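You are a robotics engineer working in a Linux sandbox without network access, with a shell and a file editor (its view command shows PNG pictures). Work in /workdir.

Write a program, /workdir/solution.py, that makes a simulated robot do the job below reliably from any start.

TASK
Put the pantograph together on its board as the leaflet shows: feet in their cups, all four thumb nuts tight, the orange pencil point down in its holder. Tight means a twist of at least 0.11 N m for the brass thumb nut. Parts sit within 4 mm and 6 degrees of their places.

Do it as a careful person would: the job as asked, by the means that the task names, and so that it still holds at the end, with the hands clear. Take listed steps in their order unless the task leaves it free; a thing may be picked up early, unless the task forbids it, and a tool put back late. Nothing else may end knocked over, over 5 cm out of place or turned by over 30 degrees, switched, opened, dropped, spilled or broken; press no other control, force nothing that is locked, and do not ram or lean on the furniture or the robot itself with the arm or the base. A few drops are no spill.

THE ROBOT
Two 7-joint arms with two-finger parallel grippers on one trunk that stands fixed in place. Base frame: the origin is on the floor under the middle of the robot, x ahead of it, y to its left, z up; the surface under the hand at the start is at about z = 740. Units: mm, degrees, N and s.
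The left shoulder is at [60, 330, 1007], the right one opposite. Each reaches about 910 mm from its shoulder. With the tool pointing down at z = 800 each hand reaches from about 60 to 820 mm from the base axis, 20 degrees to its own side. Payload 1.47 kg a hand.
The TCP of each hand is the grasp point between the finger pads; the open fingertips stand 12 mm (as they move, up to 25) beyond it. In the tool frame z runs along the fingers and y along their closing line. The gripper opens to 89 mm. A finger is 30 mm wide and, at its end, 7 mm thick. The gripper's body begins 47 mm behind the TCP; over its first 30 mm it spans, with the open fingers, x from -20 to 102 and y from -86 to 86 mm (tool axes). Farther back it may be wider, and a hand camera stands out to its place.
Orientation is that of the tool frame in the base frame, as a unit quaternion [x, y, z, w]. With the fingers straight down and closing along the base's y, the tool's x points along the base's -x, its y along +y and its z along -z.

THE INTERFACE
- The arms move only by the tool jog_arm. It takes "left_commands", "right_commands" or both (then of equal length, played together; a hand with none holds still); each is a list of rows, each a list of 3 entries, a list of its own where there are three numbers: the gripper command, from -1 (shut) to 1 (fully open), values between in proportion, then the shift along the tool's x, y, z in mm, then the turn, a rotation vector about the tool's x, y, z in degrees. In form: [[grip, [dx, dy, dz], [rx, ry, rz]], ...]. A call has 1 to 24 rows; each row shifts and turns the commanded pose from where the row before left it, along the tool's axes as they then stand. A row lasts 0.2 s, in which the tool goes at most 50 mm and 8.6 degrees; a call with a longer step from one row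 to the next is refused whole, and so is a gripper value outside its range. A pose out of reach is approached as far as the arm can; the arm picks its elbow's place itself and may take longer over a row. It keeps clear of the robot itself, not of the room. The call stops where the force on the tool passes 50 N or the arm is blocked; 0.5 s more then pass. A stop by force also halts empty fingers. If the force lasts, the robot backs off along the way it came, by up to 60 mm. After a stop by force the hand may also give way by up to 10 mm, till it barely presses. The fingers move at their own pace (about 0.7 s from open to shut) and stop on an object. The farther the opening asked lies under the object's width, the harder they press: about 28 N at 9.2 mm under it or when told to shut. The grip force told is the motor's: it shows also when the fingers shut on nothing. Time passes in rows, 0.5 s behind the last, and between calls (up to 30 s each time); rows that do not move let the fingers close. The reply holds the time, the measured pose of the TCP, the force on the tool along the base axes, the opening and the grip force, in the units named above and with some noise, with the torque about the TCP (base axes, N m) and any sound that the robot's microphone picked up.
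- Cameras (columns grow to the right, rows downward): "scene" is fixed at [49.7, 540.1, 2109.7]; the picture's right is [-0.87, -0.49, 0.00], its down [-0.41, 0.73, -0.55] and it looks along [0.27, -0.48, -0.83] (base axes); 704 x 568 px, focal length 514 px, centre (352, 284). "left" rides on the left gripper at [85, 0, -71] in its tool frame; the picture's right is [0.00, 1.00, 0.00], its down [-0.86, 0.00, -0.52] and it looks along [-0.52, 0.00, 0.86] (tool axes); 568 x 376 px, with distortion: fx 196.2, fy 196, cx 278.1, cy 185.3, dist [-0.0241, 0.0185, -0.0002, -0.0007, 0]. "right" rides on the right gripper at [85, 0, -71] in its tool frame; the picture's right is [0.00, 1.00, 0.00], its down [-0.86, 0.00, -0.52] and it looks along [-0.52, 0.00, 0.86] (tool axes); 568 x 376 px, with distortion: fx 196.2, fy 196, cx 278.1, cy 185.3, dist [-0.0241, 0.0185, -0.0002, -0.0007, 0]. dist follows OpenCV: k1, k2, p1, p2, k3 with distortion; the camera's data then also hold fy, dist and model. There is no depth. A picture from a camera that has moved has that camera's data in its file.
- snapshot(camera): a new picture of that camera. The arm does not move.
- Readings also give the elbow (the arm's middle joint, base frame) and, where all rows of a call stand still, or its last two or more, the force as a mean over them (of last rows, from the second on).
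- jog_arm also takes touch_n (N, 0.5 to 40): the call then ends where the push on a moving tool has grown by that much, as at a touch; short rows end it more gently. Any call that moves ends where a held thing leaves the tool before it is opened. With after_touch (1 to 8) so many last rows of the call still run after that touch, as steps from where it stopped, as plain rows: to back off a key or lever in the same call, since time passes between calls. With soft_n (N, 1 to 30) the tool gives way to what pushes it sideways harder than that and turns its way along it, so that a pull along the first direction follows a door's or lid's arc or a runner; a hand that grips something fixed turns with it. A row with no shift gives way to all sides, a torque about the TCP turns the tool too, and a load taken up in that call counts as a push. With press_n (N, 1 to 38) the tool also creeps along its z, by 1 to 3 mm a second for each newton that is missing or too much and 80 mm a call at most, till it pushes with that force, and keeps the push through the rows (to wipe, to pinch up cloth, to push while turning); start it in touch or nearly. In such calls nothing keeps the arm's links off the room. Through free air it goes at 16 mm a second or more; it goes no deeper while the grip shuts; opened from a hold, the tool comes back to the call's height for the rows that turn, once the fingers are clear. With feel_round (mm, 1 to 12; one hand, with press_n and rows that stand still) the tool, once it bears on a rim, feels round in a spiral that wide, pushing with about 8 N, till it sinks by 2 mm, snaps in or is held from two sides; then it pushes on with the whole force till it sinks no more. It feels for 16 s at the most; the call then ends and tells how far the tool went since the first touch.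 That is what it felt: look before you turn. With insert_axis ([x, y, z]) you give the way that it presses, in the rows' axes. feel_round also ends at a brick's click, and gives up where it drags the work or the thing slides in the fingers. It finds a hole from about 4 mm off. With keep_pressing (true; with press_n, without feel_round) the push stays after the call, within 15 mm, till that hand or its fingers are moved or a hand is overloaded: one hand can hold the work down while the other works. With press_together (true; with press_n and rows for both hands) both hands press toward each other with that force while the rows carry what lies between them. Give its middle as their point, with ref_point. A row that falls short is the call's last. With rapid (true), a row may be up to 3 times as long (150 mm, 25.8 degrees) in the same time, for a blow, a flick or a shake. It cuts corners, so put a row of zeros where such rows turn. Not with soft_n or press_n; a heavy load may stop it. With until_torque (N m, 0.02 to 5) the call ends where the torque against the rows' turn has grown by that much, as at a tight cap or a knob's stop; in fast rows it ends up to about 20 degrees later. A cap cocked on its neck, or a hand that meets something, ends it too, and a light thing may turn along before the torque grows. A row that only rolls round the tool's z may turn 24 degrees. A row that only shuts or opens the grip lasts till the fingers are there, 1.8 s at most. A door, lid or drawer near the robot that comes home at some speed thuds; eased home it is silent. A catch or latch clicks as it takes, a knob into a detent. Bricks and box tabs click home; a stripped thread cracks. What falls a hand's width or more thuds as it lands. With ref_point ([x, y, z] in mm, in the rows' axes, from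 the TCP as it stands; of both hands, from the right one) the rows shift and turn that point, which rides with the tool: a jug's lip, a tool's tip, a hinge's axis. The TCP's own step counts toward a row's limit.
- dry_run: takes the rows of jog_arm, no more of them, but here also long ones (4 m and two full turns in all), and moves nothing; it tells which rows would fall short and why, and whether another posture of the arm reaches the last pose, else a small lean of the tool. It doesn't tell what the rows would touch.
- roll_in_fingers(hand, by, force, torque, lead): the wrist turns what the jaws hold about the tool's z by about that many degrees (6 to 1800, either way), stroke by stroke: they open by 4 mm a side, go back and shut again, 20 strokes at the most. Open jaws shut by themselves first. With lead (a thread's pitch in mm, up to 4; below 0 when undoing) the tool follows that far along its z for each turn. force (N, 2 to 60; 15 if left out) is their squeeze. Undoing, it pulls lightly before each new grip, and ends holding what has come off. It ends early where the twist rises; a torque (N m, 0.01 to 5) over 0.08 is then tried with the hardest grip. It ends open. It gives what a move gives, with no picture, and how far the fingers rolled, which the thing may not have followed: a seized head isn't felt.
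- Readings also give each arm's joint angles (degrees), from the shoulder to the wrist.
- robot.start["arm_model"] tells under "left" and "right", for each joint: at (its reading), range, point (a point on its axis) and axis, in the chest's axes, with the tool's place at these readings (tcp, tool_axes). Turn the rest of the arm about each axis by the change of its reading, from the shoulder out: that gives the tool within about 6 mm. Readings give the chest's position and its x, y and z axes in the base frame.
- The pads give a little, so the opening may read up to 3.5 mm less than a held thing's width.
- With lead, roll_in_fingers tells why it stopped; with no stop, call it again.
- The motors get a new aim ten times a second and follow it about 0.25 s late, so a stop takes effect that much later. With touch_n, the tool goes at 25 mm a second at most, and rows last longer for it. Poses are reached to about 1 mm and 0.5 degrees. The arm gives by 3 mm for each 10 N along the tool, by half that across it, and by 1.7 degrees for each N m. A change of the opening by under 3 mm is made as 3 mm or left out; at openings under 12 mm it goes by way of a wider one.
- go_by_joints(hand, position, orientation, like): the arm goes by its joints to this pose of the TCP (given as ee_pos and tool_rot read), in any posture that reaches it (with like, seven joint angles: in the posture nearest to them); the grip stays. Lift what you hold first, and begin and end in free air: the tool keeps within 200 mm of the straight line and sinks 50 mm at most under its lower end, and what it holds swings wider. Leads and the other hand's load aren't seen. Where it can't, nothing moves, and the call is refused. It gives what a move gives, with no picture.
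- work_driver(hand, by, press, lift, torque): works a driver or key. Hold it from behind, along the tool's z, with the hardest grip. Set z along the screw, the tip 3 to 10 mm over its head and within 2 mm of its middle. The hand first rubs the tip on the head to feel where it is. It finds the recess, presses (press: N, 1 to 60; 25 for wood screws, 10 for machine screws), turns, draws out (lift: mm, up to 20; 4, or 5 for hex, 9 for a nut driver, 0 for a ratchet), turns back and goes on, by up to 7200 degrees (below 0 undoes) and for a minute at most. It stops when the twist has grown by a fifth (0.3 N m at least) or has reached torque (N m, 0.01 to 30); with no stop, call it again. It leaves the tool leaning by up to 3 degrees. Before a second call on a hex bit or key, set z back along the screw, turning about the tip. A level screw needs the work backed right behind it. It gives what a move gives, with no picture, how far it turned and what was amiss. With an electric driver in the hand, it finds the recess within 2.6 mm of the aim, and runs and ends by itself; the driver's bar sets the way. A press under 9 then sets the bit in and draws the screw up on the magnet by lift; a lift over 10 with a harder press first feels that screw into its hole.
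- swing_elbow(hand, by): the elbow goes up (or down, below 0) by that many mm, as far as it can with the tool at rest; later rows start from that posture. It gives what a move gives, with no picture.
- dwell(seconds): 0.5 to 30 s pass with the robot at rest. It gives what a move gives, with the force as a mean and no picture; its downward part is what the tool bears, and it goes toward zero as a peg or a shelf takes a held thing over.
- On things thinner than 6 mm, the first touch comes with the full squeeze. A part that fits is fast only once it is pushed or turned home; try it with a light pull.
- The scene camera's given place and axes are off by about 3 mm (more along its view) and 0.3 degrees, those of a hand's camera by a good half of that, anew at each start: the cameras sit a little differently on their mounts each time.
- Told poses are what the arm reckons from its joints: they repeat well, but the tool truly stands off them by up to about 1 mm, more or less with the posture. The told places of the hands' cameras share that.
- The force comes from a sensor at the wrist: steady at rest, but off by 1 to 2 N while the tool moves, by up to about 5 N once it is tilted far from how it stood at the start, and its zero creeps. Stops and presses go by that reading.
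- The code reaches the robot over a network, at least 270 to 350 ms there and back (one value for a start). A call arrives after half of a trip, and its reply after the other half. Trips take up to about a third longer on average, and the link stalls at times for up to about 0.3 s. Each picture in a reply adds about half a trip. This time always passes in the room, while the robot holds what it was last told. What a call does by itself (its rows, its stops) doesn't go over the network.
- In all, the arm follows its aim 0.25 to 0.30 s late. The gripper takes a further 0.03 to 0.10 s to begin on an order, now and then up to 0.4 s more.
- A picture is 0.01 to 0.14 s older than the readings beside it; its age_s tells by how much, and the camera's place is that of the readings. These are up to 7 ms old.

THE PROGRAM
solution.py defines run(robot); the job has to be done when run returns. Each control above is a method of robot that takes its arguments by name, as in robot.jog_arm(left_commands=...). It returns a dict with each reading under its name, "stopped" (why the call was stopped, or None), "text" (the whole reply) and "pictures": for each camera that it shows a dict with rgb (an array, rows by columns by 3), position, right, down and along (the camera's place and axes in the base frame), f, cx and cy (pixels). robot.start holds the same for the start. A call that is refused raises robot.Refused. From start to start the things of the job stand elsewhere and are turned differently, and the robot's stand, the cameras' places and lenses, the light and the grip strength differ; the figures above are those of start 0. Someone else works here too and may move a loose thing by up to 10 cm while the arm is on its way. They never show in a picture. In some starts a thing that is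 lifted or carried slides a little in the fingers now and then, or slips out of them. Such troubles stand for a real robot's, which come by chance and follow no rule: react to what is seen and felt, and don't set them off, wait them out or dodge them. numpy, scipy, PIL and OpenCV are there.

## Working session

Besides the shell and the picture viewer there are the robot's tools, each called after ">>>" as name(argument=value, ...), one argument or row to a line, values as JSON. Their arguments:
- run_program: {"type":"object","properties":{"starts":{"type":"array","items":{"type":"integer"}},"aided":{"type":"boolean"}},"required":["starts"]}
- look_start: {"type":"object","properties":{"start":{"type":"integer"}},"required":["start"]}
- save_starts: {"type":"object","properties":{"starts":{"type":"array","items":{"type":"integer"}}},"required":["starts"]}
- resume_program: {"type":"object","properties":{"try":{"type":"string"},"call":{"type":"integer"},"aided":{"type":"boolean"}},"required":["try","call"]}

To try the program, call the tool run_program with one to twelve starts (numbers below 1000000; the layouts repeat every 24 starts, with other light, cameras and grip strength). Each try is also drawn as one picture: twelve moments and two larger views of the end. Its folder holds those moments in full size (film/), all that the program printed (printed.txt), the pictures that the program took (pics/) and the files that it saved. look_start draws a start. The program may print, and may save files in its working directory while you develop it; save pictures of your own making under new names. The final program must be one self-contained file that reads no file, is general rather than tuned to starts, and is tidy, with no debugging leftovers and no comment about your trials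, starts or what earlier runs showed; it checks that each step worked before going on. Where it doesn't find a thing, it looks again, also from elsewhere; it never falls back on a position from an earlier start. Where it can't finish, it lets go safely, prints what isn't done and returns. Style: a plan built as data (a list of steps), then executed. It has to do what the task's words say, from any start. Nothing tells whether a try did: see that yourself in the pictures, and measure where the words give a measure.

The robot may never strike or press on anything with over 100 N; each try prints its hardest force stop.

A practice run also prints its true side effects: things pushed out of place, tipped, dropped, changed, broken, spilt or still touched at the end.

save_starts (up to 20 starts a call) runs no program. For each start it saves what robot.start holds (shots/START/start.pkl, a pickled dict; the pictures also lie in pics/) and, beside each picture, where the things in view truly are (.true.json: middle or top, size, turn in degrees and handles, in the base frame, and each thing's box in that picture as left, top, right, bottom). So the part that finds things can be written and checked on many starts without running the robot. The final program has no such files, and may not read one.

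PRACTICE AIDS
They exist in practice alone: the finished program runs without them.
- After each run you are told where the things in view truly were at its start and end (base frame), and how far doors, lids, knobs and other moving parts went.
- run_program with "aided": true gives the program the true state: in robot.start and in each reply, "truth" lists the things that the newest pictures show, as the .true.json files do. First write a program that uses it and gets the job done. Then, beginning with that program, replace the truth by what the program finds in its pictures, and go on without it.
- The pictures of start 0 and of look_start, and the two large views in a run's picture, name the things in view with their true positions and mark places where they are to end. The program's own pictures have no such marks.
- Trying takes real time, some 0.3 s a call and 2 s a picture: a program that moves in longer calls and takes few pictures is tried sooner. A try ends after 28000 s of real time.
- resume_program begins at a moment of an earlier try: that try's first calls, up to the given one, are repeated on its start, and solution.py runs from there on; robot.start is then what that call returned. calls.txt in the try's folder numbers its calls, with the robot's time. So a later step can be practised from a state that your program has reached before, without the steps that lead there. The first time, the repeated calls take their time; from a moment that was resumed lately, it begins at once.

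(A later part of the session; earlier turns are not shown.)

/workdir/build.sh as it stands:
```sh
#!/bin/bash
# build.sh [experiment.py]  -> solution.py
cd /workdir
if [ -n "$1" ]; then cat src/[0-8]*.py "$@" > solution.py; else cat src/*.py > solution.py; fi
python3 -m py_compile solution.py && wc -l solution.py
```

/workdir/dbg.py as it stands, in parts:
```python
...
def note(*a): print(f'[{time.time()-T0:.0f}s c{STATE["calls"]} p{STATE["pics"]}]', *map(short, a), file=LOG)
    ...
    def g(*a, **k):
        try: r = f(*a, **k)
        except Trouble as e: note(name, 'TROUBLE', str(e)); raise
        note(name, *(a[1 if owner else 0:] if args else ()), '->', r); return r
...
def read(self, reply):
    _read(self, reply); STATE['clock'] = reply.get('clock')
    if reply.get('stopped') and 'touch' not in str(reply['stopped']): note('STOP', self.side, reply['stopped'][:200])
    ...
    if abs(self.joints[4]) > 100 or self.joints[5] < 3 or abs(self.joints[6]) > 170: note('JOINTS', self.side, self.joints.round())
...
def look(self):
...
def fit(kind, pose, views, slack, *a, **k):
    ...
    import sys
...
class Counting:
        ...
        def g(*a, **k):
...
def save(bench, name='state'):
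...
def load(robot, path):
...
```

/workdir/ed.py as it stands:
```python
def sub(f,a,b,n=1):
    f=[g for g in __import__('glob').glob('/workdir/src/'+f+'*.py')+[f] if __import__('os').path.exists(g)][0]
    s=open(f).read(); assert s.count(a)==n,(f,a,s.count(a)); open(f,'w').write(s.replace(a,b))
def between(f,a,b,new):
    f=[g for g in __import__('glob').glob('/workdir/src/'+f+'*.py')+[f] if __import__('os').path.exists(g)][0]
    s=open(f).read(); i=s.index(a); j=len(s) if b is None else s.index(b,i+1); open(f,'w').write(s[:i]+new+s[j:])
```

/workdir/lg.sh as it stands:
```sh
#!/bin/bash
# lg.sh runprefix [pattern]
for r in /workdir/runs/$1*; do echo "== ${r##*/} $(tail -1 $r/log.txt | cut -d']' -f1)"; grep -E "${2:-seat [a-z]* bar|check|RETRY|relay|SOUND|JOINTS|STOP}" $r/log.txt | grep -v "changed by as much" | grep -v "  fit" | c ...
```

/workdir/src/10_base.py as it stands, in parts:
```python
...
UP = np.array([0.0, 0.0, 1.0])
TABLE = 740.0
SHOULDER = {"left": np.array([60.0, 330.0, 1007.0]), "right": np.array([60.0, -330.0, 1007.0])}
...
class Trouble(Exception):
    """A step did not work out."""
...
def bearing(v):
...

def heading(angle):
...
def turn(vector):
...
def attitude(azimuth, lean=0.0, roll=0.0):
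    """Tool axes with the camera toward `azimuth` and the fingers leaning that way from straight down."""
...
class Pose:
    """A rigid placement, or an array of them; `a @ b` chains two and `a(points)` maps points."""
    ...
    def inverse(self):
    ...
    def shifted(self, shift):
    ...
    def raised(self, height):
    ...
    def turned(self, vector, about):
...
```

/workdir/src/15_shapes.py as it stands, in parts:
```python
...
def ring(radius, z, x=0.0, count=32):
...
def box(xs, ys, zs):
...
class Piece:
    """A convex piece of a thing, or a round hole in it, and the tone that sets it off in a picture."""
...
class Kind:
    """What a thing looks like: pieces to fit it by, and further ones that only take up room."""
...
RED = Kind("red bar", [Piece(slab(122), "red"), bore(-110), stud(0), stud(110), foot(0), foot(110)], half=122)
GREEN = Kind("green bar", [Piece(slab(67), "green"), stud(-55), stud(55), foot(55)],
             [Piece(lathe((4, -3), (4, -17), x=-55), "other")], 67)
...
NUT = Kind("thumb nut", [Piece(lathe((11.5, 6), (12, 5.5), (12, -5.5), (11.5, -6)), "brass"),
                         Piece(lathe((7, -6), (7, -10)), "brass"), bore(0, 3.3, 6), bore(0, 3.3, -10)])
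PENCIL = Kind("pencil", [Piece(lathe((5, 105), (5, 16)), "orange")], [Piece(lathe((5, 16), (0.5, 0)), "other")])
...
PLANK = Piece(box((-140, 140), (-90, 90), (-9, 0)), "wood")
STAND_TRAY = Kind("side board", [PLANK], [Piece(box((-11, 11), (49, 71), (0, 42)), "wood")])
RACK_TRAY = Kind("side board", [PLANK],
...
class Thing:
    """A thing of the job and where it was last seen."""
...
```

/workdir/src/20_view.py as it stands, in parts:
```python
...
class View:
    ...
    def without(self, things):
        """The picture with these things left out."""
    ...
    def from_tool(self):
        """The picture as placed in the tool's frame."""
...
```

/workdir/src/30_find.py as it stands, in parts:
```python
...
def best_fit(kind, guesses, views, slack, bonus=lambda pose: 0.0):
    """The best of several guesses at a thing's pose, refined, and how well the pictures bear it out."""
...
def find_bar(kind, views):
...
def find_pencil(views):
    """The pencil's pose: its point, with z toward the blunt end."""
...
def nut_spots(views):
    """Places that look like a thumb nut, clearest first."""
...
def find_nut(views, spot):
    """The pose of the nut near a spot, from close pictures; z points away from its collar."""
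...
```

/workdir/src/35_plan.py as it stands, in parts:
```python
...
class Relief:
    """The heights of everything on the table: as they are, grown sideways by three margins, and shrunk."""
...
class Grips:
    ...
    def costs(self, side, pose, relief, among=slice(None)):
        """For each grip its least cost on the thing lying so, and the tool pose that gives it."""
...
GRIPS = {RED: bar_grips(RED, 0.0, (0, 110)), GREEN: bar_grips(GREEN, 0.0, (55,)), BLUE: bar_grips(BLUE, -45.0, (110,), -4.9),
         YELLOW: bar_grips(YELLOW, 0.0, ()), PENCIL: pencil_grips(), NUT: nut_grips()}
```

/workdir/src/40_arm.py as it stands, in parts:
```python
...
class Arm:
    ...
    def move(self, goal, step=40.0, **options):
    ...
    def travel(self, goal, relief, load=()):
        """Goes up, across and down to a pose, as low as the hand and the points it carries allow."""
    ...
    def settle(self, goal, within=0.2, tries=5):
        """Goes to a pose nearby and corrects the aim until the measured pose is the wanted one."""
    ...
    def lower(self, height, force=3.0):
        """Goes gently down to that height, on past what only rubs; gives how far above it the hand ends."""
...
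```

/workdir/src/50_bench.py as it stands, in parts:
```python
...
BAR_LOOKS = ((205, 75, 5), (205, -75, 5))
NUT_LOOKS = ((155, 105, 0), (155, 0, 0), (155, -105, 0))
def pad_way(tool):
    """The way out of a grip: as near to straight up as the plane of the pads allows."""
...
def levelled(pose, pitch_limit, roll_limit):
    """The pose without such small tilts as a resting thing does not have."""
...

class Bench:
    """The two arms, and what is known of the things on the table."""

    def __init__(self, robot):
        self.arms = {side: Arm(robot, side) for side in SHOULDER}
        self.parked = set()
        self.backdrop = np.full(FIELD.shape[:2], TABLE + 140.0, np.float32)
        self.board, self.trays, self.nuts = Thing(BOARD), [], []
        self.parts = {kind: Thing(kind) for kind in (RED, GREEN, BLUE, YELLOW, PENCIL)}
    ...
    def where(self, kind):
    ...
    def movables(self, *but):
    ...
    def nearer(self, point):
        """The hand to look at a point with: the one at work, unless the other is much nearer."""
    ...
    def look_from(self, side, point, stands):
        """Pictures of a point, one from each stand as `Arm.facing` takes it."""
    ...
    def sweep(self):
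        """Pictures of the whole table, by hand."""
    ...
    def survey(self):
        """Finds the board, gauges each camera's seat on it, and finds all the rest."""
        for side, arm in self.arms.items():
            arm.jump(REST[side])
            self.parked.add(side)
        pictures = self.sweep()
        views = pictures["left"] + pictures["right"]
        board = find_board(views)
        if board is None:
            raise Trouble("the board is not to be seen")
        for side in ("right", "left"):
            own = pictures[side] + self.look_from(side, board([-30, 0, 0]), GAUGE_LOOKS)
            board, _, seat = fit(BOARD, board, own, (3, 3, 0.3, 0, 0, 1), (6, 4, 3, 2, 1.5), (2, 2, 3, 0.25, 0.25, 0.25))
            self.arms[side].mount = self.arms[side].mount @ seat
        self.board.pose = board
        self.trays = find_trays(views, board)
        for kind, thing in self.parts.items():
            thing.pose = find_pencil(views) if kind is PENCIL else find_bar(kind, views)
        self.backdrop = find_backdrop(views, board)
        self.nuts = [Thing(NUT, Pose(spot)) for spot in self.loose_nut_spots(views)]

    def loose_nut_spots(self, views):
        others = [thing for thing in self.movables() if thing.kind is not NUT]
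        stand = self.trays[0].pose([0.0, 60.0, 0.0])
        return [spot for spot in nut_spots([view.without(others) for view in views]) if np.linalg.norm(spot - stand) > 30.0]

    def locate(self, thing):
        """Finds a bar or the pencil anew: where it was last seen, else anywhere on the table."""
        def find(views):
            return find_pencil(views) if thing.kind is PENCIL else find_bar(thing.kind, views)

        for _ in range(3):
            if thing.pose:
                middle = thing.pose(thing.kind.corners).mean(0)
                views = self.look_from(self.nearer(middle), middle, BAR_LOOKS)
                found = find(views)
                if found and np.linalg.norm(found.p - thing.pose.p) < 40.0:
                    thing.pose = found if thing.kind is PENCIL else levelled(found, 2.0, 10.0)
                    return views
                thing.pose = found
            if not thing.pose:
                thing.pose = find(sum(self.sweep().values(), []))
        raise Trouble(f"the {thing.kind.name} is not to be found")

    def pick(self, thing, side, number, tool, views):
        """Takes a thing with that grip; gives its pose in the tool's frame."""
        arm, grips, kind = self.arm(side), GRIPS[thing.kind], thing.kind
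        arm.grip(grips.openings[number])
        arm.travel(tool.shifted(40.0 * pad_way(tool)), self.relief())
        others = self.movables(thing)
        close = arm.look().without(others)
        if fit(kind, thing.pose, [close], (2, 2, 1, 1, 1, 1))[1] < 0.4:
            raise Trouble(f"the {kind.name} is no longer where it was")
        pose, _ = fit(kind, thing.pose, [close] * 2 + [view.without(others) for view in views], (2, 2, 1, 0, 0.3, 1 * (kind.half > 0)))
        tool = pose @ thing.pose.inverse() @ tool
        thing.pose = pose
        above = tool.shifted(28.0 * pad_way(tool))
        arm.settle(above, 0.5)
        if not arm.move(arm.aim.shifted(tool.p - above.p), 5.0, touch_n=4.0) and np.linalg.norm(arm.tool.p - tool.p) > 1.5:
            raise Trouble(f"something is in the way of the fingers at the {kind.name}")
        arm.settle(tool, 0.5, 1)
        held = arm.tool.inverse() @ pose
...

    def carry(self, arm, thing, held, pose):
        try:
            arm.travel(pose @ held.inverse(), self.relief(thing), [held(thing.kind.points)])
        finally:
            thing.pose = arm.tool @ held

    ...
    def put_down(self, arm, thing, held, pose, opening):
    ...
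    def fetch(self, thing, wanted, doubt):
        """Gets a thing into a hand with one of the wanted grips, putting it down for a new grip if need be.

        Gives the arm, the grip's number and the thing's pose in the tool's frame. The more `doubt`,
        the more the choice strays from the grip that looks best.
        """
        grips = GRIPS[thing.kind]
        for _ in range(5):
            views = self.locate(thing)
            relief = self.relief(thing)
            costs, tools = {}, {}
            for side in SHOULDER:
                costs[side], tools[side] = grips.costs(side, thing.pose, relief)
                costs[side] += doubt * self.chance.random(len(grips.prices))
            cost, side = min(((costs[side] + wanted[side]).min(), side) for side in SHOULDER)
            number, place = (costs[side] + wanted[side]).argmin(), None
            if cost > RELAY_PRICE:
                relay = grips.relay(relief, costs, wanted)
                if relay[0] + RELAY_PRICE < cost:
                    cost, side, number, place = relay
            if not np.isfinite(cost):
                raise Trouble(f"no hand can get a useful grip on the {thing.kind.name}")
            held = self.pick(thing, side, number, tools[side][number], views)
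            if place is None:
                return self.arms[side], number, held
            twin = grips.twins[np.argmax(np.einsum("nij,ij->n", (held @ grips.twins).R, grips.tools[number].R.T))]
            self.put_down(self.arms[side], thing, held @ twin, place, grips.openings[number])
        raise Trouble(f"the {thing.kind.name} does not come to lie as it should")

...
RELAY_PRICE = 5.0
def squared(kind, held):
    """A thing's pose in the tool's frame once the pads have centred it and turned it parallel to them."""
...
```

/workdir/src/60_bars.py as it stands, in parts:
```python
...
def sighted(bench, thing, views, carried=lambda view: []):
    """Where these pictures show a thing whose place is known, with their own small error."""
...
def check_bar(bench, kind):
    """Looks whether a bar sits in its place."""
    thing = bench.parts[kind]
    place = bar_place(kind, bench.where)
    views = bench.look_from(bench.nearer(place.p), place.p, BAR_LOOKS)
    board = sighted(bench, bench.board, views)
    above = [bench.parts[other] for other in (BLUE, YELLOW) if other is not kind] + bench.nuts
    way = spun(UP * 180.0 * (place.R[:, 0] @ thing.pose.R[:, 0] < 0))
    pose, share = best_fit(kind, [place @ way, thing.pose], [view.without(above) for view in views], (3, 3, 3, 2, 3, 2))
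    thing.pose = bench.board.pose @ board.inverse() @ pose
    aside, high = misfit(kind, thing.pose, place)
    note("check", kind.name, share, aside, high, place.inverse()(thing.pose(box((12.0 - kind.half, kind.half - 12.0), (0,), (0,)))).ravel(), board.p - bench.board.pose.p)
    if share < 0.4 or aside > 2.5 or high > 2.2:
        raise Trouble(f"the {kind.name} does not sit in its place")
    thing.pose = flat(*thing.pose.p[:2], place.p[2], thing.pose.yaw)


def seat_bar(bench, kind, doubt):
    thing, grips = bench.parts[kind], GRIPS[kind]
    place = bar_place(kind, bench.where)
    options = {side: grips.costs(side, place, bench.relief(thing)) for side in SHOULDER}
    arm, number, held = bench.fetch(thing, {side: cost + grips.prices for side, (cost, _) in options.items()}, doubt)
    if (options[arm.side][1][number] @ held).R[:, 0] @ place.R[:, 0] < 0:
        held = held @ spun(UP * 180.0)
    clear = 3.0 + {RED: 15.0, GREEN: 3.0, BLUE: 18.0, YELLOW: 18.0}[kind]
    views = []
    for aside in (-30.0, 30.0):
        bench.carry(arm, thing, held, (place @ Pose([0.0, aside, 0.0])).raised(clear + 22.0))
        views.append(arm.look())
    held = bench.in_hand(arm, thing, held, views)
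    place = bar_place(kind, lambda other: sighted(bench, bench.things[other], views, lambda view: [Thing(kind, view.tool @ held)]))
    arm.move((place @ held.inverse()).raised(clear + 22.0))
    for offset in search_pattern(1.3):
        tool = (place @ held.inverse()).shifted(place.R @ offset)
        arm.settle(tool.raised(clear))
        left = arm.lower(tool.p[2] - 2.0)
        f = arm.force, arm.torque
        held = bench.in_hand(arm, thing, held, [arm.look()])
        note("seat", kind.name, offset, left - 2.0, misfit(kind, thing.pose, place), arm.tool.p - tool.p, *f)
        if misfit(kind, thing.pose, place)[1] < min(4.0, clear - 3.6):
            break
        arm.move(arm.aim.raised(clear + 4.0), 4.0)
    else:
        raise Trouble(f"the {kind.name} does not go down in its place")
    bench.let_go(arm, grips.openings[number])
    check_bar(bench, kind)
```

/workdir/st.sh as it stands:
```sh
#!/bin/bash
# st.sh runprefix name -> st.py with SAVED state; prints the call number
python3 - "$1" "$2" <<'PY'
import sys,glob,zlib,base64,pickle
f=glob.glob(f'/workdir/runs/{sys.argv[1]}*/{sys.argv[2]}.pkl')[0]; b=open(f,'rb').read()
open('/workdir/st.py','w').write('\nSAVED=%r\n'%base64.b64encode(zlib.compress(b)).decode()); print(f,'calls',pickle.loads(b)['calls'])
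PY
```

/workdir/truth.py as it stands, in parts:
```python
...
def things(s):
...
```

>>> run_program(
  starts=[1,5,3,19,0],
)

```text
start 1: the program ran to its end; ended at 510 s after 276 calls; force stops 0; side effects: none; picture: runs/018_start1/film.png
truly, at the start (base frame, mm): pantograph board middle [658.0, 76.0, 760.0], turned 87.0 degrees; red pantograph bar middle [668.0, 425.0, 768.0], turned -10.0 degrees; green pantograph bar middle [619.0, 354.0, 768.0], turned -7.0 degrees; blue pantograph bar middle [627.0, -192.0, 770.0], turned -11.0 degrees; yellow pantograph bar middle [696.0, -252.0, 773.0], turned -3.0 degrees; jumbo pencil middle [688.0, 483.0, 801.0], turned -100.0 degrees; brass thumb nut middle [819.0, -375.0, 748.0], turned 16.0 degrees; brass thumb nut middle [593.0, -346.0, 752.0], turned 5.0 degrees; brass thumb nut middle [778.0, -267.0, 757.0], turned 25.0 degrees; brass thumb nut middle [773.0, -343.0, 757.0], turned -10.0 degrees; upper bar board middle [696.0, -252.0, 755.0], turned -93.0 degrees
truly, at the end (base frame, mm): pantograph board middle [658.0, 76.0, 760.0], turned 87.0 degrees; red pantograph bar middle [634.0, -14.0, 771.0], turned 135.0 degrees; green pantograph bar middle [680.0, 94.0, 771.0], turned 136.0 degrees; blue pantograph bar middle [640.0, 133.0, 772.0], turned 40.0 degrees; yellow pantograph bar middle [677.0, 21.0, 775.0], turned 39.0 degrees; brass thumb nut middle [593.0, -346.0, 752.0], turned 5.0 degrees; brass thumb nut middle [778.0, -267.0, 757.0], turned 25.0 degrees; brass thumb nut middle [773.0, -343.0, 757.0], turned -10.0 degrees; lower bar board middle [668.0, 425.0, 765.0], turned -100.0 degrees; upper bar board middle [696.0, -252.0, 755.0], turned -93.0 degrees
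truly, parts that move: pink mailer front wall turns from 90 (shut) to 0 (open) degrees: 0 at the start, 0 to 0 on the way, 0 at the end

start 5: the program ran to its end; ended at 551 s after 298 calls; force stops 0; side effects: none; picture: runs/018_start5/film.png
truly, at the start (base frame, mm): pantograph board middle [717.0, 89.0, 760.0], turned -88.0 degrees; red pantograph bar middle [727.0, 450.0, 768.0], turned 0.0 degrees; green pantograph bar middle [708.0, 365.0, 764.0], turned 169.0 degrees; blue pantograph bar middle [735.0, -150.0, 770.0], turned 0.0 degrees; yellow pantograph bar middle [735.0, -210.0, 773.0], turned 0.0 degrees; jumbo pencil middle [737.0, 511.0, 801.0], turned -90.0 degrees; brass thumb nut middle [596.0, -335.0, 748.0], turned -21.0 degrees; brass thumb nut middle [713.0, -313.0, 752.0], turned 175.0 degrees; brass thumb nut middle [617.0, -212.0, 757.0], turned -164.0 degrees; brass thumb nut middle [883.0, -244.0, 752.0], turned -117.0 degrees; upper bar board middle [735.0, -210.0, 755.0], turned -90.0 degrees
truly, at the end (base frame, mm): pantograph board middle [717.0, 89.0, 760.0], turned -88.0 degrees; red pantograph bar middle [734.0, 181.0, 771.0], turned -40.0 degrees; green pantograph bar middle [697.0, 69.0, 771.0], turned -40.0 degrees; blue pantograph bar middle [739.0, 34.0, 772.0], turned -136.0 degrees; yellow pantograph bar middle [694.0, 143.0, 775.0], turned 44.0 degrees; jumbo pencil middle [737.0, 511.0, 801.0], turned -90.0 degrees; brass thumb nut middle [596.0, -335.0, 748.0], turned -21.0 degrees; brass thumb nut middle [713.0, -313.0, 752.0], turned 175.0 degrees; brass thumb nut middle [617.0, -212.0, 757.0], turned -164.0 degrees; brass thumb nut middle [883.0, -244.0, 752.0], turned -117.0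 degrees; lower bar board middle [727.0, 450.0, 765.0], turned -90.0 degrees; upper bar board middle [735.0, -210.0, 755.0], turned -90.0 degrees

start 3: the program ran to its end; ended at 591 s after 320 calls; force stops 0; side effects: none; picture: runs/018_start3/film.png
truly, at the start (base frame, mm): pantograph board middle [726.0, 65.0, 760.0], turned -91.0 degrees; red pantograph bar middle [699.0, 375.0, 768.0], turned 2.0 degrees; green pantograph bar middle [701.0, 315.0, 768.0], turned 2.0 degrees; blue pantograph bar middle [816.0, -200.0, 767.0], turned 2.0 degrees; yellow pantograph bar middle [685.0, -260.0, 773.0], turned 0.0 degrees; jumbo pencil middle [706.0, 436.0, 801.0], turned -88.0 degrees; brass thumb nut middle [571.0, -362.0, 752.0], turned 0.0 degrees; brass thumb nut middle [623.0, -374.0, 748.0], turned -174.0 degrees; brass thumb nut middle [546.0, -256.0, 757.0], turned 83.0 degrees; brass thumb nut middle [670.0, -361.0, 752.0], turned -1.0 degrees; upper bar board middle [685.0, -260.0, 755.0], turned -90.0 degrees
truly, at the end (base frame, mm): pantograph board middle [726.0, 65.0, 760.0], turned -91.0 degrees; red pantograph bar middle [747.0, 155.0, 771.0], turned -43.0 degrees; green pantograph bar middle [704.0, 46.0, 771.0], turned -43.0 degrees; blue pantograph bar middle [744.0, 8.0, 772.0], turned -139.0 degrees; yellow pantograph bar middle [705.0, 119.0, 775.0], turned 41.0 degrees; jumbo pencil middle [706.0, 436.0, 801.0], turned -88.0 degrees; brass thumb nut middle [571.0, -362.0, 752.0], turned 0.0 degrees; brass thumb nut middle [623.0, -374.0, 748.0], turned -174.0 degrees; brass thumb nut middle [546.0, -256.0, 757.0], turned 83.0 degrees; brass thumb nut middle [670.0, -361.0, 752.0], turned -1.0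 degrees; lower bar board middle [699.0, 375.0, 765.0], turned -88.0 degrees; upper bar board middle [685.0, -260.0, 755.0], turned -90.0 degrees

start 19: the program ran to its end; ended at 767 s after 428 calls; force stops 0; side effects: none; picture: runs/018_start19/film.png
truly, at the start (base frame, mm): pantograph board middle [686.0, -32.0, 760.0], turned 176.0 degrees; red pantograph bar middle [711.0, 353.0, 768.0], turned 5.0 degrees; green pantograph bar middle [689.0, 247.0, 764.0], turned 157.0 degrees; blue pantograph bar middle [685.0, -250.0, 770.0], turned 0.0 degrees; yellow pantograph bar middle [685.0, -310.0, 773.0], turned 0.0 degrees; jumbo pencil middle [715.0, 414.0, 801.0], turned -85.0 degrees; brass thumb nut middle [822.0, -424.0, 748.0], turned 75.0 degrees; brass thumb nut middle [724.0, -387.0, 757.0], turned 146.0 degrees; brass thumb nut middle [589.0, -339.0, 757.0], turned 88.0 degrees; brass thumb nut middle [535.0, -364.0, 752.0], turned 90.0 degrees; upper bar board middle [685.0, -310.0, 755.0], turned -90.0 degrees
truly, at the end (base frame, mm): pantograph board middle [687.0, -32.0, 760.0], turned 176.0 degrees; red pantograph bar middle [776.0, -58.0, 771.0], turned -136.0 degrees; green pantograph bar middle [669.0, -9.0, 771.0], turned -136.0 degrees; blue pantograph bar middle [629.0, -47.0, 772.0], turned 128.0 degrees; yellow pantograph bar middle [743.0, -14.0, 775.0], turned -52.0 degrees; brass thumb nut middle [724.0, -387.0, 757.0], turned 146.0 degrees; brass thumb nut middle [589.0, -339.0, 757.0], turned 88.0 degrees; brass thumb nut middle [535.0, -364.0, 752.0], turned 90.0 degrees; lower bar board middle [711.0, 353.0, 765.0], turned -85.0 degrees; upper bar board middle [685.0, -310.0, 755.0],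 turned -90.0 degrees

start 0: the program ran to its end; ended at 517 s after 272 calls; force stops 0; side effects: none; picture: runs/018_start0/film.png
truly, at the start (base frame, mm): pantograph board middle [738.0, 100.0, 760.0], turned -91.0 degrees; red pantograph bar middle [696.0, 461.0, 768.0], turned 4.0 degrees; green pantograph bar middle [617.0, 381.0, 764.0], turned 33.0 degrees; blue pantograph bar middle [735.0, -150.0, 770.0], turned 0.0 degrees; yellow pantograph bar middle [735.0, -210.0, 773.0], turned 0.0 degrees; jumbo pencil middle [701.0, 522.0, 801.0], turned -86.0 degrees; brass thumb nut middle [647.0, -332.0, 748.0], turned -113.0 degrees; brass thumb nut middle [693.0, -251.0, 757.0], turned 158.0 degrees; brass thumb nut middle [601.0, -195.0, 757.0], turned 61.0 degrees; brass thumb nut middle [850.0, -215.0, 757.0], turned -167.0 degrees; upper bar board middle [735.0, -210.0, 755.0], turned -90.0 degrees
truly, at the end (base frame, mm): pantograph board middle [738.0, 100.0, 760.0], turned -91.0 degrees; red pantograph bar middle [760.0, 190.0, 771.0], turned -43.0 degrees; green pantograph bar middle [717.0, 81.0, 771.0], turned -43.0 degrees; blue pantograph bar middle [756.0, 43.0, 772.0], turned -140.0 degrees; yellow pantograph bar middle [719.0, 154.0, 775.0], turned 41.0 degrees; jumbo pencil middle [701.0, 522.0, 801.0], turned -86.0 degrees; brass thumb nut middle [647.0, -332.0, 748.0], turned -113.0 degrees; brass thumb nut middle [693.0, -251.0, 757.0], turned 158.0 degrees; brass thumb nut middle [601.0, -195.0, 757.0], turned 61.0 degrees; brass thumb nut middle [850.0, -215.0, 757.0], turned -167.0 degrees; lower bar board middle [696.0, 461.0, 765.0], turned -86.0 degrees; upper bar board middle [735.0, -210.0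, 755.0], turned -90.0 degrees
```

```bash
cd /workdir; ./lg.sh 018
```

```text
== 018_start0 [779s c272 p57
[257s c89 p23] seat red bar [0. 0. 0.] 0.26 (0.30 0.86) [-0.38  0.28  0.26] [-0.1  0.2 -0.1] [0.01 0.05 0.  ]
[281s c98 p25] check red bar 0.82 0.23 0.51 [-110.13   -0.19   -0.22  109.87    0.18   -0.51] [-0.12  0.19  0.63]
[389s c135 p32] seat green bar [0. 0. 0.] 1.17 (1.05 2.26) [-0.34 -0.52  1.47] [-1.  -0.2 -0.6] [ 0.01 -0.01  0.03]
[411s c144 p34] check green bar 0.78 0.67 0.57 [-55.18  -0.64  -0.16  54.82  -0.42  -0.57] [0.17 0.13 0.35]
[434s c151 p36] relay -> (2.90 right 833 <[566.  -39.7 754.2] y-90.0 t4.9>)
[602s c214 p46] seat blue bar [0. 0. 0.] 1.37 (1.05 2.30) [-0.37  0.28  1.67] [ 0.4  0.5 -0.1] [-0.07  0.07  0.  ]
[626s c223 p48] check blue bar 0.83 2.22 1.21 [-110.9    -0.69    0.81  109.09   -2.03    1.21] [0. 0. 0.]
[645s c229 p50] relay -> (4.46 right 829 <[638.   20.  754.9] y80.0 t0.0>)
[745s c261 p55] seat yellow bar [0. 0. 0.] -0.51 (0.55 0.58) [-0.2   0.02 -0.51] [ 0.1 -0.1  2.5] [0.   0.02 0.  ]
[773s c270 p57] check yellow bar 0.78 0.85 1.10 [-55.11  -0.85   0.85  54.89  -0.62   1.1 ] [-0.01  0.16  0.23]
== 018_start1 [746s c276 p58
[149s c55 p18] relay -> (2.13 left 1116 <[722. 360. 766.] y90.0 t0.0>)
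[182s c71 p20] STOP left stopped in row 4 (left hand): the held thing left the tool; the commanded pose is now the measured one
[182s c71 p20] RETRY the left hand did not get to [722. 322. 799.]: stopped in row 4 (left hand): the held thing left the tool; the commanded pose is now the measured one
[329s c120 p29] seat red bar [0. 0. 0.] 0.74 (0.88 1.55) [-0.19  0.08  1.04] [-0.8  0.1  0.4] [-0.15 -0.16  0.02]
[350s c130 p31] check red bar 0.79 0.78 0.62 [-109.35   -0.19    0.62  110.65   -0.43    0.35] [-0.4   0.08  0.68]
[456s c171 p38] seat green bar [0. 0. 0.] -0.77 (0.70 0.70) [ 0.59 -0.11 -0.87] [-1.  -0.1  1.9] [ 0.02  0.01 -0.04]
[477s c180 p40] check green bar 0.77 0.78 0.73 [-54.34   0.19   0.73  55.66   0.41   0.54] [-0.38  0.51  0.23]
[577s c215 p47] seat blue bar [0. 0. 0.] 0.23 (0.66 0.13) [-0.17  0.11  0.23] [0.4 0.3 0.1] [-0.1   0.15  0.  ]
[606s c225 p49] check blue bar 0.78 0.98 2.10 [-109.73    0.68    1.88  110.27    0.95    2.1 ] [0. 0. 0.]
[718s c265 p56] seat yellow bar [0. 0. 0.] -0.53 (1.04 1.36) [ 0.9  -0.36 -0.53] [-0.2  0.   1.9] [-0.1   0.09 -0.01]
[739s c274 p58] check yellow bar 0.69 2.16 0.72 [-53.19  -1.18   0.72  56.81  -0.74   0.38] [1.22 0.85 0.02]
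== 018_start19 [1182s c428 p82
[164s c59 p18] relay -> (1.07 left 1117 <[638.    0.  768.9] y-100.0 t0.0>)
[336s c122 p28] seat red bar [0. 0. 0.] 6.95 (0.76 12.98) [ 0.05 -0.34  6.75] [ 0.2  0.8 -0.8] [-0.12  0.03 -0.01]
[340s c123 p28] STOP right stopped in row 6 (right hand): the held thing left the tool; the commanded pose is now the measured one
[369s c133 p29] RETRY the red bar is not in the fingers
[480s c176 p36] seat red bar [0. 0. 0.] 9.02 (0.98 14.31) [ 0.02 -0.68  9.52] [ 0.1  0.5 -0.5] [-0.09  0.   -0.03]
[522s c187 p37] seat red bar [1.3 0.  0. ] 0.39 (1.21 2.18) [-0.59  0.17  0.29] [ 0.2 -0.4  0.1] [-0.01 -0.03 -0.09]
[544s c196 p39] check red bar 0.84 1.30 1.07 [-109.92   -1.01    1.07  110.08   -1.3     1.03] [-0.38 -1.99  1.17]
[647s c234 p46] seat green bar [0. 0. 0.] -0.49 (1.12 1.17) [ 0.48 -0.51 -0.49] [-0.1  0.5  2. ] [ 0.04 -0.12 -0.09]
[667s c243 p48] check green bar 0.84 0.75 0.17 [-54.32  -0.01   0.17  55.68   0.32  -0.15] [-0.07  0.05  0.28]
[786s c282 p55] seat blue bar [0. 0. 0.] -0.00 (1.57 1.09) [ 1.03 -0.03 -0.  ] [ 0.7 -0.4  1.3] [0.02 0.04 0.01]
[807s c291 p57] check blue bar 0.82 1.44 2.38 [-110.9    -1.12   -0.21  109.09   -1.1     2.38] [-0.73 -1.    1.37]
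[807s c291 p57] RETRY the blue bar does not sit in its place
[828s c299 p59] relay -> (inf None None None)
[828s c299 p59] RETRY no hand can get a useful grip on the blue bar
[939s c337 p66] seat blue bar [0. 0. 0.] -0.47 (0.61 1.04) [-0.12  0.23 -0.57] [ 0.6 -0.9  2. ] [ 0.28  0.15 -0.01]
[960s c346 p68] check blue bar 0.83 1.18 1.59 [-109.16    0.21    0.3   110.84    0.83    1.59] [ 0.25 -1.    0.48]
[977s c352 p70] relay -> (6.18 right 909 <[566.  -60.  754.9] y120.0 t0.0>)
[1149s c417 p80] seat yellow bar [0. 0. 0.] -0.49 (0.59 0.48) [ 0.46  0.6  -0.59] [-0.9  0.1  3.2] [ 0.07 -0.04  0.03]
[1174s c426 p82] check yellow bar 0.76 1.27 1.32 [-55.23   0.08   0.72  54.77   1.24   1.32] [-0.14 -0.23 -0.  ]
== 018_start3 [896s c320 p66
[240s c86 p23] seat red bar [0. 0. 0.] 0.17 (0.47 0.95) [-0.83 -0.05  0.17] [0.  0.2 0.3] [ 0.03  0.04 -0.01]
[263s c95 p25] check red bar 0.79 0.79 0.31 [-110.28   -0.01    0.08  109.72   -0.74   -0.31] [-0.13 -0.07  0.82]
[369s c134 p32] seat green bar [0. 0. 0.] 0.89 (0.83 1.23) [ 0.04 -0.45  0.89] [-0.7  0.2  1.1] [-0.02 -0.1   0.  ]
[391s c143 p34] check green bar 0.78 0.78 0.27 [-55.16  -0.09  -0.24  54.83  -0.76  -0.27] [-0.05 -0.    0.94]
[415s c151 p36] relay -> (1.86 right 574 <[565.9 -39.8 754.2] y-70.0 t4.9>)
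[582s c213 p46] seat blue bar [0. 0. 0.] 0.32 (0.66 1.07) [-0.21 -0.08  0.42] [-0.5  0.1  1.2] [-0.07  0.02 -0.04]
[604s c222 p48] check blue bar 0.82 2.27 0.32 [-111.25   -1.01    0.32  108.75   -1.9     0.11] [0. 0. 0.]
[720s c261 p55] seat yellow bar [0. 0. 0.] 0.28 (0.26 1.21) [-0.09  0.33  0.28] [-0.5  0.7  3.4] [-0.2   0.12 -0.06]
[750s c270 p57] check yellow bar 0.76 1.63 2.26 [-55.41  -1.58   0.64  54.57  -0.29   2.26] [-0.17 -0.04  0.56]
[750s c270 p57] RETRY the yellow bar does not sit in its place
[870s c309 p64] seat yellow bar [0. 0. 0.] -0.04 (0.68 2.02) [-0.01 -0.5  -0.24] [0.1 0.3 1.6] [-0.01  0.14  0.06]
[890s c318 p66] check yellow bar 0.77 1.33 2.15 [-55.97  -0.91   1.11  54.02  -0.72   2.15] [0.01 0.21 0.11]
== 018_start5 [813s c298 p62
[238s c84 p23] seat red bar [0. 0. 0.] 0.04 (0.40 0.73) [ 0.29 -0.04  0.04] [-0.3  0.4  1.5] [0.   0.16 0.01]
[260s c93 p25] check red bar 0.82 0.48 0.75 [-109.52   -0.02    0.75  110.48    0.03    0.26] [-0.12  0.03  0.33]
[278s c99 p27] relay -> (0.22 left 776 <[638.    0.  769.1] y80.0 t0.0>)
[435s c159 p37] seat green bar [0. 0. 0.] 0.01 (1.00 1.25) [ 0.08 -0.27 -0.09] [0.4 0.  2. ] [0.08 0.15 0.  ]
[455s c168 p39] check green bar 0.80 0.57 0.64 [-54.45  -0.15   0.64  55.55   0.16   0.14] [-0.31  0.05  0.88]
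[478s c175 p41] relay -> (2.54 right 833 <[554.  -99.7 754.2] y-90.0 t4.9>)
[653s c239 p51] seat blue bar [0. 0. 0.] -0.24 (0.65 1.34) [ 0.   -0.13 -0.54] [-0.8 -0.7  0.5] [ 0.34 -0.31  0.07]
[676s c248 p53] check blue bar 0.82 1.72 0.44 [-109.97    0.28    0.44  110.02   -1.72    0.33] [0.36 0.09 0.24]
[781s c287 p60] seat yellow bar [0. 0. 0.] -0.18 (0.53 1.15) [-0.03  0.46 -0.28] [-0.6 -0.6  1.5] [0.   0.   0.02]
[807s c296 p62] check yellow bar 0.80 0.71 2.00 [-54.69   0.64   1.09  55.31   0.45   2.  ] [-0.01 -0.02  0.72]
```

```bash
cd /workdir; python - <<'EOF'
from ed import *
between('50','    def loose_nut_spots','    def carry','''    def loose_nut_spots(self, views):
        """Places on the table that look like a nut and are none of the known things."""
        known = self.movables() + [Thing(SOCKET, self.trays[0].pose)]
        spots = nut_spots([view.without(known) for view in views])
        relief = Relief([], self.backdrop)
        return [spot for spot in spots if relief.height(spot, relief.top) < TABLE + 30.0
                and all(np.linalg.norm((spot - nut.pose.p)[:2]) > 20.0 for nut in known if nut.kind is NUT)]

    def search(self, thing, views):
        """The thing's pose in these pictures, if they show it."""
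        if thing.kind is PENCIL:
            return find_pencil(views)
        if thing.kind is not NUT:
            pose = find_bar(thing.kind, views)
            return pose and levelled(pose, 2.0, 10.0)
        last, thing.pose = thing.pose.p, None
        spot = min(self.loose_nut_spots(views), key=lambda spot: np.linalg.norm(spot - last), default=None)
        if spot is None or np.linalg.norm(spot - last) > 130.0:
            return None
        if np.linalg.norm(spot - last) > 45.0:
            return Pose(spot)
        views = [view.without(self.movables()) for view in views]
        pose = find_nut(views, spot)
        return pose and resting(pose, views, self.relief())

    def locate(self, thing):
        """Finds a thing anew: where it was last seen, else anywhere on the table. Gives the close pictures."""
        for _ in range(3):
            if not thing.pose and thing.kind is not NUT:
                thing.pose = self.search(thing, sum(self.sweep().values(), []))
            if thing.pose:
                middle = thing.pose(thing.kind.corners).mean(0)
                views = self.look_from(self.nearer(middle), middle, NUT_LOOKS if thing.kind is NUT else BAR_LOOKS)
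                thing.pose = self.search(thing, views)
                if thing.pose and np.linalg.norm(thing.pose(thing.kind.corners).mean(0) - middle) < 30.0:
                    return views
        raise Trouble(f"the {thing.kind.name} is not to be found")

    def pick(self, thing, side, number, tool, views):
        """Takes a thing with that grip; gives its pose in the tool's frame."""
        arm, grips, kind = self.arm(side), GRIPS[thing.kind], thing.kind
        grip = grips.tools[number]
        thing.pose = tool @ grip.inverse()
        arm.grip(grips.openings[number])
        arm.travel(tool.shifted(40.0 * pad_way(tool)), self.relief())
        others = self.movables(thing)
        close = arm.look().without(others)
        if fit(kind, thing.pose, [close], (2, 2, 1, 1, 1, 1))[1] < 0.4:
            raise Trouble(f"the {kind.name} is no longer where it was")
        slack = (2, 2, 1, 0, 0.3, 1) if kind.half else (2, 2, 0.5, 0, 0, 0)
        thing.pose, _ = fit(kind, thing.pose, [close] * 2 + [view.without(others) for view in views], slack)
        tool = thing.pose @ grip
        above = tool.shifted(28.0 * pad_way(tool))
        arm.settle(above, 0.5)
        if not arm.move(arm.aim.shifted(tool.p - above.p), 5.0, touch_n=4.0) and np.linalg.norm(arm.tool.p - tool.p) > 1.5:
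            raise Trouble(f"something is in the way of the fingers at the {kind.name}")
        arm.settle(tool, 0.5, 1)
        held = arm.tool.inverse() @ thing.pose
        if abs(arm.grip(0.0) - grips.widths[number]) > 2.0:
            raise Trouble(f"the fingers did not close on the {kind.name} as they should")
        if not arm.move(arm.aim.raised(24.0), 6.0):
            raise Trouble(f"the {kind.name} did not come up: {arm.reply['stopped']}")
        return self.in_hand(arm, thing, squared(kind, held), [arm.look()])

    def in_hand(self, arm, thing, held, views):
        """The pose of the held thing in the tool's frame, as pictures show it."""
        views = [view.from_tool() for view in views]
        slack = np.array([3, 0.3, 1.5, 0.2, 1, 0.1] if thing.kind.half else [1, 0.5, 0.5, 0, 2, 0])
        if abs(held.R[1, 1]) < 0.7:
            slack = slack[[0, 2, 1, 3, 5, 4]]
        pose, support = fit(thing.kind, held, views, slack, (4, 3, 2, 1.5, 1.5))
        if support < 0.7:
            guesses = [held.shifted([shift, 0, 0]) for shift in (0, -8, 8)] + [held.shifted([0, 0, 5])]
            guesses += [held.turned([0, angle, 0], np.array([0, 0, 18.0])) for angle in (-8, 8)]
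            other, better = best_fit(thing.kind, guesses, views, 5.0 * slack)
            if better > support + 0.08:
                pose, support = other, better
        thing.pose = arm.tool @ pose
        if support < 0.35 or arm.opening < 3.0:
            raise Trouble(f"the {thing.kind.name} is not in the fingers")
        return pose

''')
sub('50','''        self.nuts = [Thing(NUT, Pose(spot)) for spot in self.loose_nut_spots(views)]
''','''        self.nuts += [Thing(NUT, Pose(spot)) for spot in self.loose_nut_spots(views)]
''')
sub('50','''            twin = grips.twins[np.argmax(np.einsum("nij,ij->n", (held @ grips.twins).R, grips.tools[number].R.T))]
            self.put_down(self.arms[side], thing, held @ twin, place, grips.openings[number])
''','''            self.put_down(self.arms[side], thing, held, place, grips.openings[number])
''')
sub('50','''            if cost > RELAY_PRICE:
''','''            if thing.kind is NUT and thing.pose.tilt > 0.1:
                cost = np.inf
            if cost > RELAY_PRICE:
''')
sub('50','''class Bench:''','''def resting(pose, views, relief):
    """A nut's pose, set square on the ground where the pictures and the ground allow no other way to lie."""
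    heights = relief.height(ring(12.0, 0.0) + pose.p, relief.top).clip(TABLE)
    for tilt, height in ((0.0, 10.0), (180.0, 6.0)):
        if abs(pose.tilt - tilt) < (25.0 if np.ptp(heights) < 1.0 else 9.0):
            ground = min(heights, key=lambda ground: abs(ground + height - pose.p[2]))
            if abs(ground + height - pose.p[2]) < 3.0:
                return fit(NUT, Pose((*pose.p[:2], ground + height), turn([tilt, 0, 0])), views, (2, 2, 0, 0, 0, 0))[0]
    return pose


class Bench:''')
sub('15','''STAND_TRAY = Kind("side board", [PLANK], [Piece(box((-11, 11), (49, 71), (0, 42)), "wood")])''','''SOCKET = Kind("pencil stand", [Piece(box((-11, 11), (49, 71), (0, 42)), "wood")])
STAND_TRAY = Kind("side board", [PLANK], SOCKET.solids)''')
sub('60','''    if (options[arm.side][1][number] @ held).R[:, 0] @ place.R[:, 0] < 0:
        held''','''    if (options[arm.side][1][number] @ held).R[:, 0] @ place.R[:, 0] < 0:
        held''')
sub('60','''aside > 2.5 or high > 2.2:''','''aside > 3.5 or high > (2.0 if kind in (RED, GREEN) else 4.0):''')
EOF
./st.sh 018_start5 state; tail -2 runs/018_start5/calls.txt
cat > x3.py <<'EOF'

@guarded
def run(robot):
    bench=load(robot,SAVED); note('nuts',*[n.pose for n in bench.nuts])
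    nut=min(bench.nuts,key=lambda n:np.linalg.norm(n.pose.p-[617,-212,755])); g=GRIPS[NUT]
    stud=bench.parts[GREEN].pose([-55,0,21.]); place=Pose(stud-[0,0,2])
    want={}
    for side in SHOULDER:
        c,_=g.costs(side,place,bench.relief(nut)); inv=g.tools.inverse()
        want[side]=np.where((g.tools.R[:,2,2]<-0.999)&(abs(inv.p[:,0])<0.1),c+g.prices,np.inf)
    arm,number,held=bench.fetch(nut,want,0.0); note('got',arm,held,g.tools[number].inverse())
    yaw=bearing(stud-SHOULDER[arm.side])
    nom=g.tools[number]
    def at(p): return Pose(p,attitude(yaw,0)@nom.R.T)
    views=[]
    for aside in (-26,26):
        bench.carry(arm,nut,held,at(stud+heading(yaw+90)*aside+heading(yaw)*-10+UP*26)); views.append(arm.look())
    held=bench.in_hand(arm,nut,held,views)
    gp=sighted(bench,bench.parts[GREEN],views,lambda v:[Thing(NUT,v.tool@held)]); stud2=gp([-55,0,21.]); note('stud',stud,stud2)
    tool=Pose(stud2+UP*10-attitude(yaw,0)@held.p,attitude(yaw,0)); note('tool at collar contact',tool)
    arm.move(tool.raised(14)); arm.settle(tool.raised(3)); arm.look(); save(bench,'hover')
    arm.lower(tool.p[2]-13); arm.look(); note('lowered',arm.tool.p-tool.p,arm.force,arm.torque); save(bench,'down')
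    for k in range(3):
        r=robot.roll_in_fingers(hand=arm.side,by=360,lead=1.0,torque=0.06); arm.read(r); arm.aim=arm.tool
        print([l for l in r['text'].splitlines() if not l.startswith(('right','chest','left_j','left_e','left_to'))],arm.tool.p-tool.p)
        v=arm.look(); p,s=fit(NUT,at(stud2+UP*(10+arm.tool.p[2]-tool.p[2])),[v],(.3,.3,4,0,0,0)); note('nut',p.p-stud2,s)
EOF
./build.sh dbg.py st.py x3.py
```

```text
/workdir/runs/018_start5/state.pkl calls 298
297 550.0 s jog_arm
298 551.3 s dwell
1512 solution.py
```

>>> resume_program(
  try="018_start5",
  call=298,
)

```text
start 5: the program ran to its end; ended at 763 s after 87 calls; force stops 0; side effects: none; picture: runs/019_start5/film.png
truly, at the start (base frame, mm): pantograph board middle [717.0, 89.0, 760.0], turned -88.0 degrees; red pantograph bar middle [727.0, 450.0, 768.0], turned 0.0 degrees; green pantograph bar middle [708.0, 365.0, 764.0], turned 169.0 degrees; blue pantograph bar middle [735.0, -150.0, 770.0], turned 0.0 degrees; yellow pantograph bar middle [735.0, -210.0, 773.0], turned 0.0 degrees; jumbo pencil middle [737.0, 511.0, 801.0], turned -90.0 degrees; brass thumb nut middle [596.0, -335.0, 748.0], turned -21.0 degrees; brass thumb nut middle [713.0, -313.0, 752.0], turned 175.0 degrees; brass thumb nut middle [617.0, -212.0, 757.0], turned -164.0 degrees; brass thumb nut middle [883.0, -244.0, 752.0], turned -117.0 degrees; upper bar board middle [735.0, -210.0, 755.0], turned -90.0 degrees
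truly, at the end (base frame, mm): pantograph board middle [717.0, 89.0, 760.0], turned -88.0 degrees; red pantograph bar middle [734.0, 181.0, 771.0], turned -40.0 degrees; green pantograph bar middle [697.0, 69.0, 771.0], turned -40.0 degrees; blue pantograph bar middle [739.0, 34.0, 772.0], turned -136.0 degrees; yellow pantograph bar middle [694.0, 143.0, 775.0], turned 44.0 degrees; jumbo pencil middle [737.0, 511.0, 801.0], turned -90.0 degrees; brass thumb nut middle [596.0, -335.0, 748.0], turned -21.0 degrees; brass thumb nut middle [713.0, -313.0, 752.0], turned 175.0 degrees; brass thumb nut middle [655.0, 105.0, 789.0], turned -102.0 degrees; brass thumb nut middle [883.0, -244.0, 752.0], turned -117.0 degrees; upper bar board middle [735.0, -210.0, 755.0], turned -90.0 degrees; lower bar board middle [727.0, 450.0, 765.0], turned -90.0 degrees; pantograph leaflet middle [1036.0, 148.0, 873.0], turned -97.0 degrees
['clock: 702.1', 'left_force: [0.2, 0.1, 0.3]', 'left_mean force: [0.24, 0.17, 0.21]', 'left_ft_torque: [-0.02, 0.03, -0.01]', 'left_grip_width: 35.6', 'left_gripper_force: 0.1', 'fingers rolled: 360.0', 'strokes: 3'] [ 0.39  0.93 -0.68]
['clock: 731.2', 'left_force: [0.4, 0.3, 0.2]', 'left_mean force: [0.29, 0.21, 0.07]', 'left_ft_torque: [-0.06, 0.06, 0.0]', 'left_grip_width: 35.6', 'left_gripper_force: 0.1', 'fingers rolled: 360.0', 'strokes: 3'] [ 0.29  0.53 -2.08]
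['clock: 761.2', 'left_force: [0.6, 0.4, 0.2]', 'left_mean force: [0.5, 0.35, 0.17]', 'left_ft_torque: [-0.08, 0.1, -0.01]', 'left_grip_width: 35.6', 'left_gripper_force: 0.0', 'fingers rolled: 360.0', 'strokes: 3'] [-0.31  0.53 -2.58]
```

```bash
cd /workdir; grep -v "changed by as" runs/019*/log.txt | cut -c1-220
```

```text
[772s c0 p2] nuts <[ 619. -214.  755.] y0.0 t0.0> <[ 595. -334.  755.] y0.0 t0.0> <[ 880. -244.  755.] y0.0 t0.0> <[ 715. -313.  755.] y0.0 t0.0>
[801s c11 p5] nut_spots (. . .) -> ([ 619. -214.  755.])
[801s c11 p5] find_nut (. . .) [ 619. -214.  755.] -> <[ 617.  -212.2  759.5] y0.4 t1.4>
[801s c11 p5]   fit resting thumb nut (3 4 5) s 0.79 <[ 616.9 -212.1  759. ] y0.0 t0.0> d [-0.09  0.06  0.  ] [0. 0. 0.]
[801s c11 p5] locate thumb nut -> (. . .)
[802s c11 p5] relay -> (0.61 right 1006 <[638.    0.  762.1] y-70.0 t0.0>)
[811s c15 p6]   fit pick thumb nut (6) s 0.92 <[ 616.7 -211.5  758.3] y-75.0 t0.2> d [-0.73 -0.04 -0.71] [ 0.01  0.2  -0.  ]
[811s c15 p6]   fit pick thumb nut (6 6 3 4 5) s 0.88 <[ 616.9 -212.2  759.5] y-75.0 t0.0> d [ 0.05 -0.    0.5 ] [0. 0. 0.]
[832s c24 p7]   fit in_hand thumb nut (7) s 0.88 <[-0.1  0.2 18. ] y0.1 t179.6> d [ 0.01 -0.23 -0.21] [ 0.  -0.5 -0. ]
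[832s c24 p7] in_hand right thumb nut <[-0.1 -0.  17.8] y0.1 t179.9> (.) -> <[-0.1  0.2 18. ] y0.1 t179.6>
[832s c24 p7] pick thumb nut right 1006 <[ 616.9 -212.1  777.1] y-75.0 t180.0> (. . .) -> <[-0.1  0.2 18. ] y0.1 t179.6>
[843s c27 p8]   fit in_hand thumb nut (8) s 0.82 <[ 0.3  0.4 18.2] y0.1 t178.9> d [ 0.36 -0.16 -0.2 ] [ 0.   -0.65  0.  ]
[843s c27 p8] in_hand right thumb nut <[-0.1  0.2 18. ] y0.1 t179.6> (.) -> <[ 0.3  0.4 18.2] y0.1 t178.9>
[857s c31 p8] put_down right thumb nut <[-0.1  0.2 18. ] y0.1 t179.6> <[638.    0.  762.1] y-70.0 t0.0> 34.00 -> None
[883s c42 p11] nut_spots (. . .) -> ([640.  -1. 755.])
[884s c42 p11] find_nut (. . .) [640.  -1. 755.] -> <[640.2   0.7 762.1] y-0.0 t0.5>
[884s c42 p11]   fit resting thumb nut (9 10 11) s 0.84 <[640.2   0.7 762.1] y0.0 t0.0> d [ 0.03 -0.02  0.  ] [0. 0. 0.]
[884s c42 p11] locate thumb nut -> (. . .)
[906s c50 p12]   fit pick thumb nut (12) s 0.87 <[639.2   1.2 761.7] y-75.0 t0.0> d [-0.7 -0.8 -0.4] [ 0.01 -0.04  0.01]
[906s c50 p12]   fit pick thumb nut (12 12 9 10 11) s 0.82 <[639.8   0.9 762.3] y-75.0 t0.0> d [-0.27 -0.35  0.2 ] [0. 0. 0.]
[927s c59 p13]   fit in_hand thumb nut (13) s 0.83 <[ 0.   0.6 18.3] y-0.0 t179.0> d [-0.36 -0.6  -0.09] [-0.   -0.82  0.  ]
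[927s c59 p13] in_hand left thumb nut <[ 0.4  0.  18.2] y-0.0 t179.9> (.) -> <[ 0.   0.6 18.3] y-0.0 t179.0>
[927s c59 p13] pick thumb nut left 1006 <[640.2   0.7 780.2] y-75.0 t180.0> (. . .) -> <[ 0.   0.6 18.3] y-0.0 t179.0>
[927s c59 p13] got left <[ 0.   0.6 18.3] y-0.0 t179.0> <[-0.  -0.  18.1] y0.0 t180.0>
[943s c65 p15]   fit in_hand thumb nut (14 15) s 0.93 <[-1.1  0.1 18.3] y-0.0 t179.6> d [-1.13  0.51  0.06] [ 0.    0.56 -0.  ]
[943s c65 p15] in_hand left thumb nut <[ 0.   0.6 18.3] y-0.0 t179.0> (. .) -> <[-1.1  0.1 18.3] y-0.0 t179.6>
[943s c65 p15]   fit sighted green bar (14 15) s 0.80 <[695.9  69.3 770.2] y-40.1 t0.0> d [ 0.01 -0.24  1.13] [ 0.    0.   -0.32]
[943s c65 p15] stud [653.81 104.63 790.08] [653.86 104.68 791.22]
[943s c65 p15] tool at collar contact <[654.9 104.4 819.5] y-20.8 t180.0>
[970s c74 p16] SAVED hover
[992s c78 p17] lowered [ 0.29 -0.57 -0.98] [0.1 0.1 0.4] [-0.05  0.06  0.  ]
[992s c78 p17] SAVED down
[1054s c81 p18]   fit run thumb nut (18) s 0.62 <[654.  105.1 793.4] y-20.8 t0.0> d [-0.01  0.4  -7.1 ] [0. 0. 0.]
[1054s c81 p18] nut [0.13 0.38 2.21] 0.62
[1133s c84 p19]   fit run thumb nut (19) s 0.61 <[654.  105.1 792.5] y-20.8 t0.0> d [-0.    0.43 -6.68] [0. 0. 0.]
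[1133s c84 p19] nut [0.15 0.4  1.23] 0.61
[1218s c87 p20]   fit run thumb nut (20) s 0.61 <[653.9 104.9 791.4] y-20.8 t0.0> d [-0.02  0.25 -7.2 ] [0. 0. 0.]
[1218s c87 p20] nut [0.07 0.24 0.21] 0.61
```

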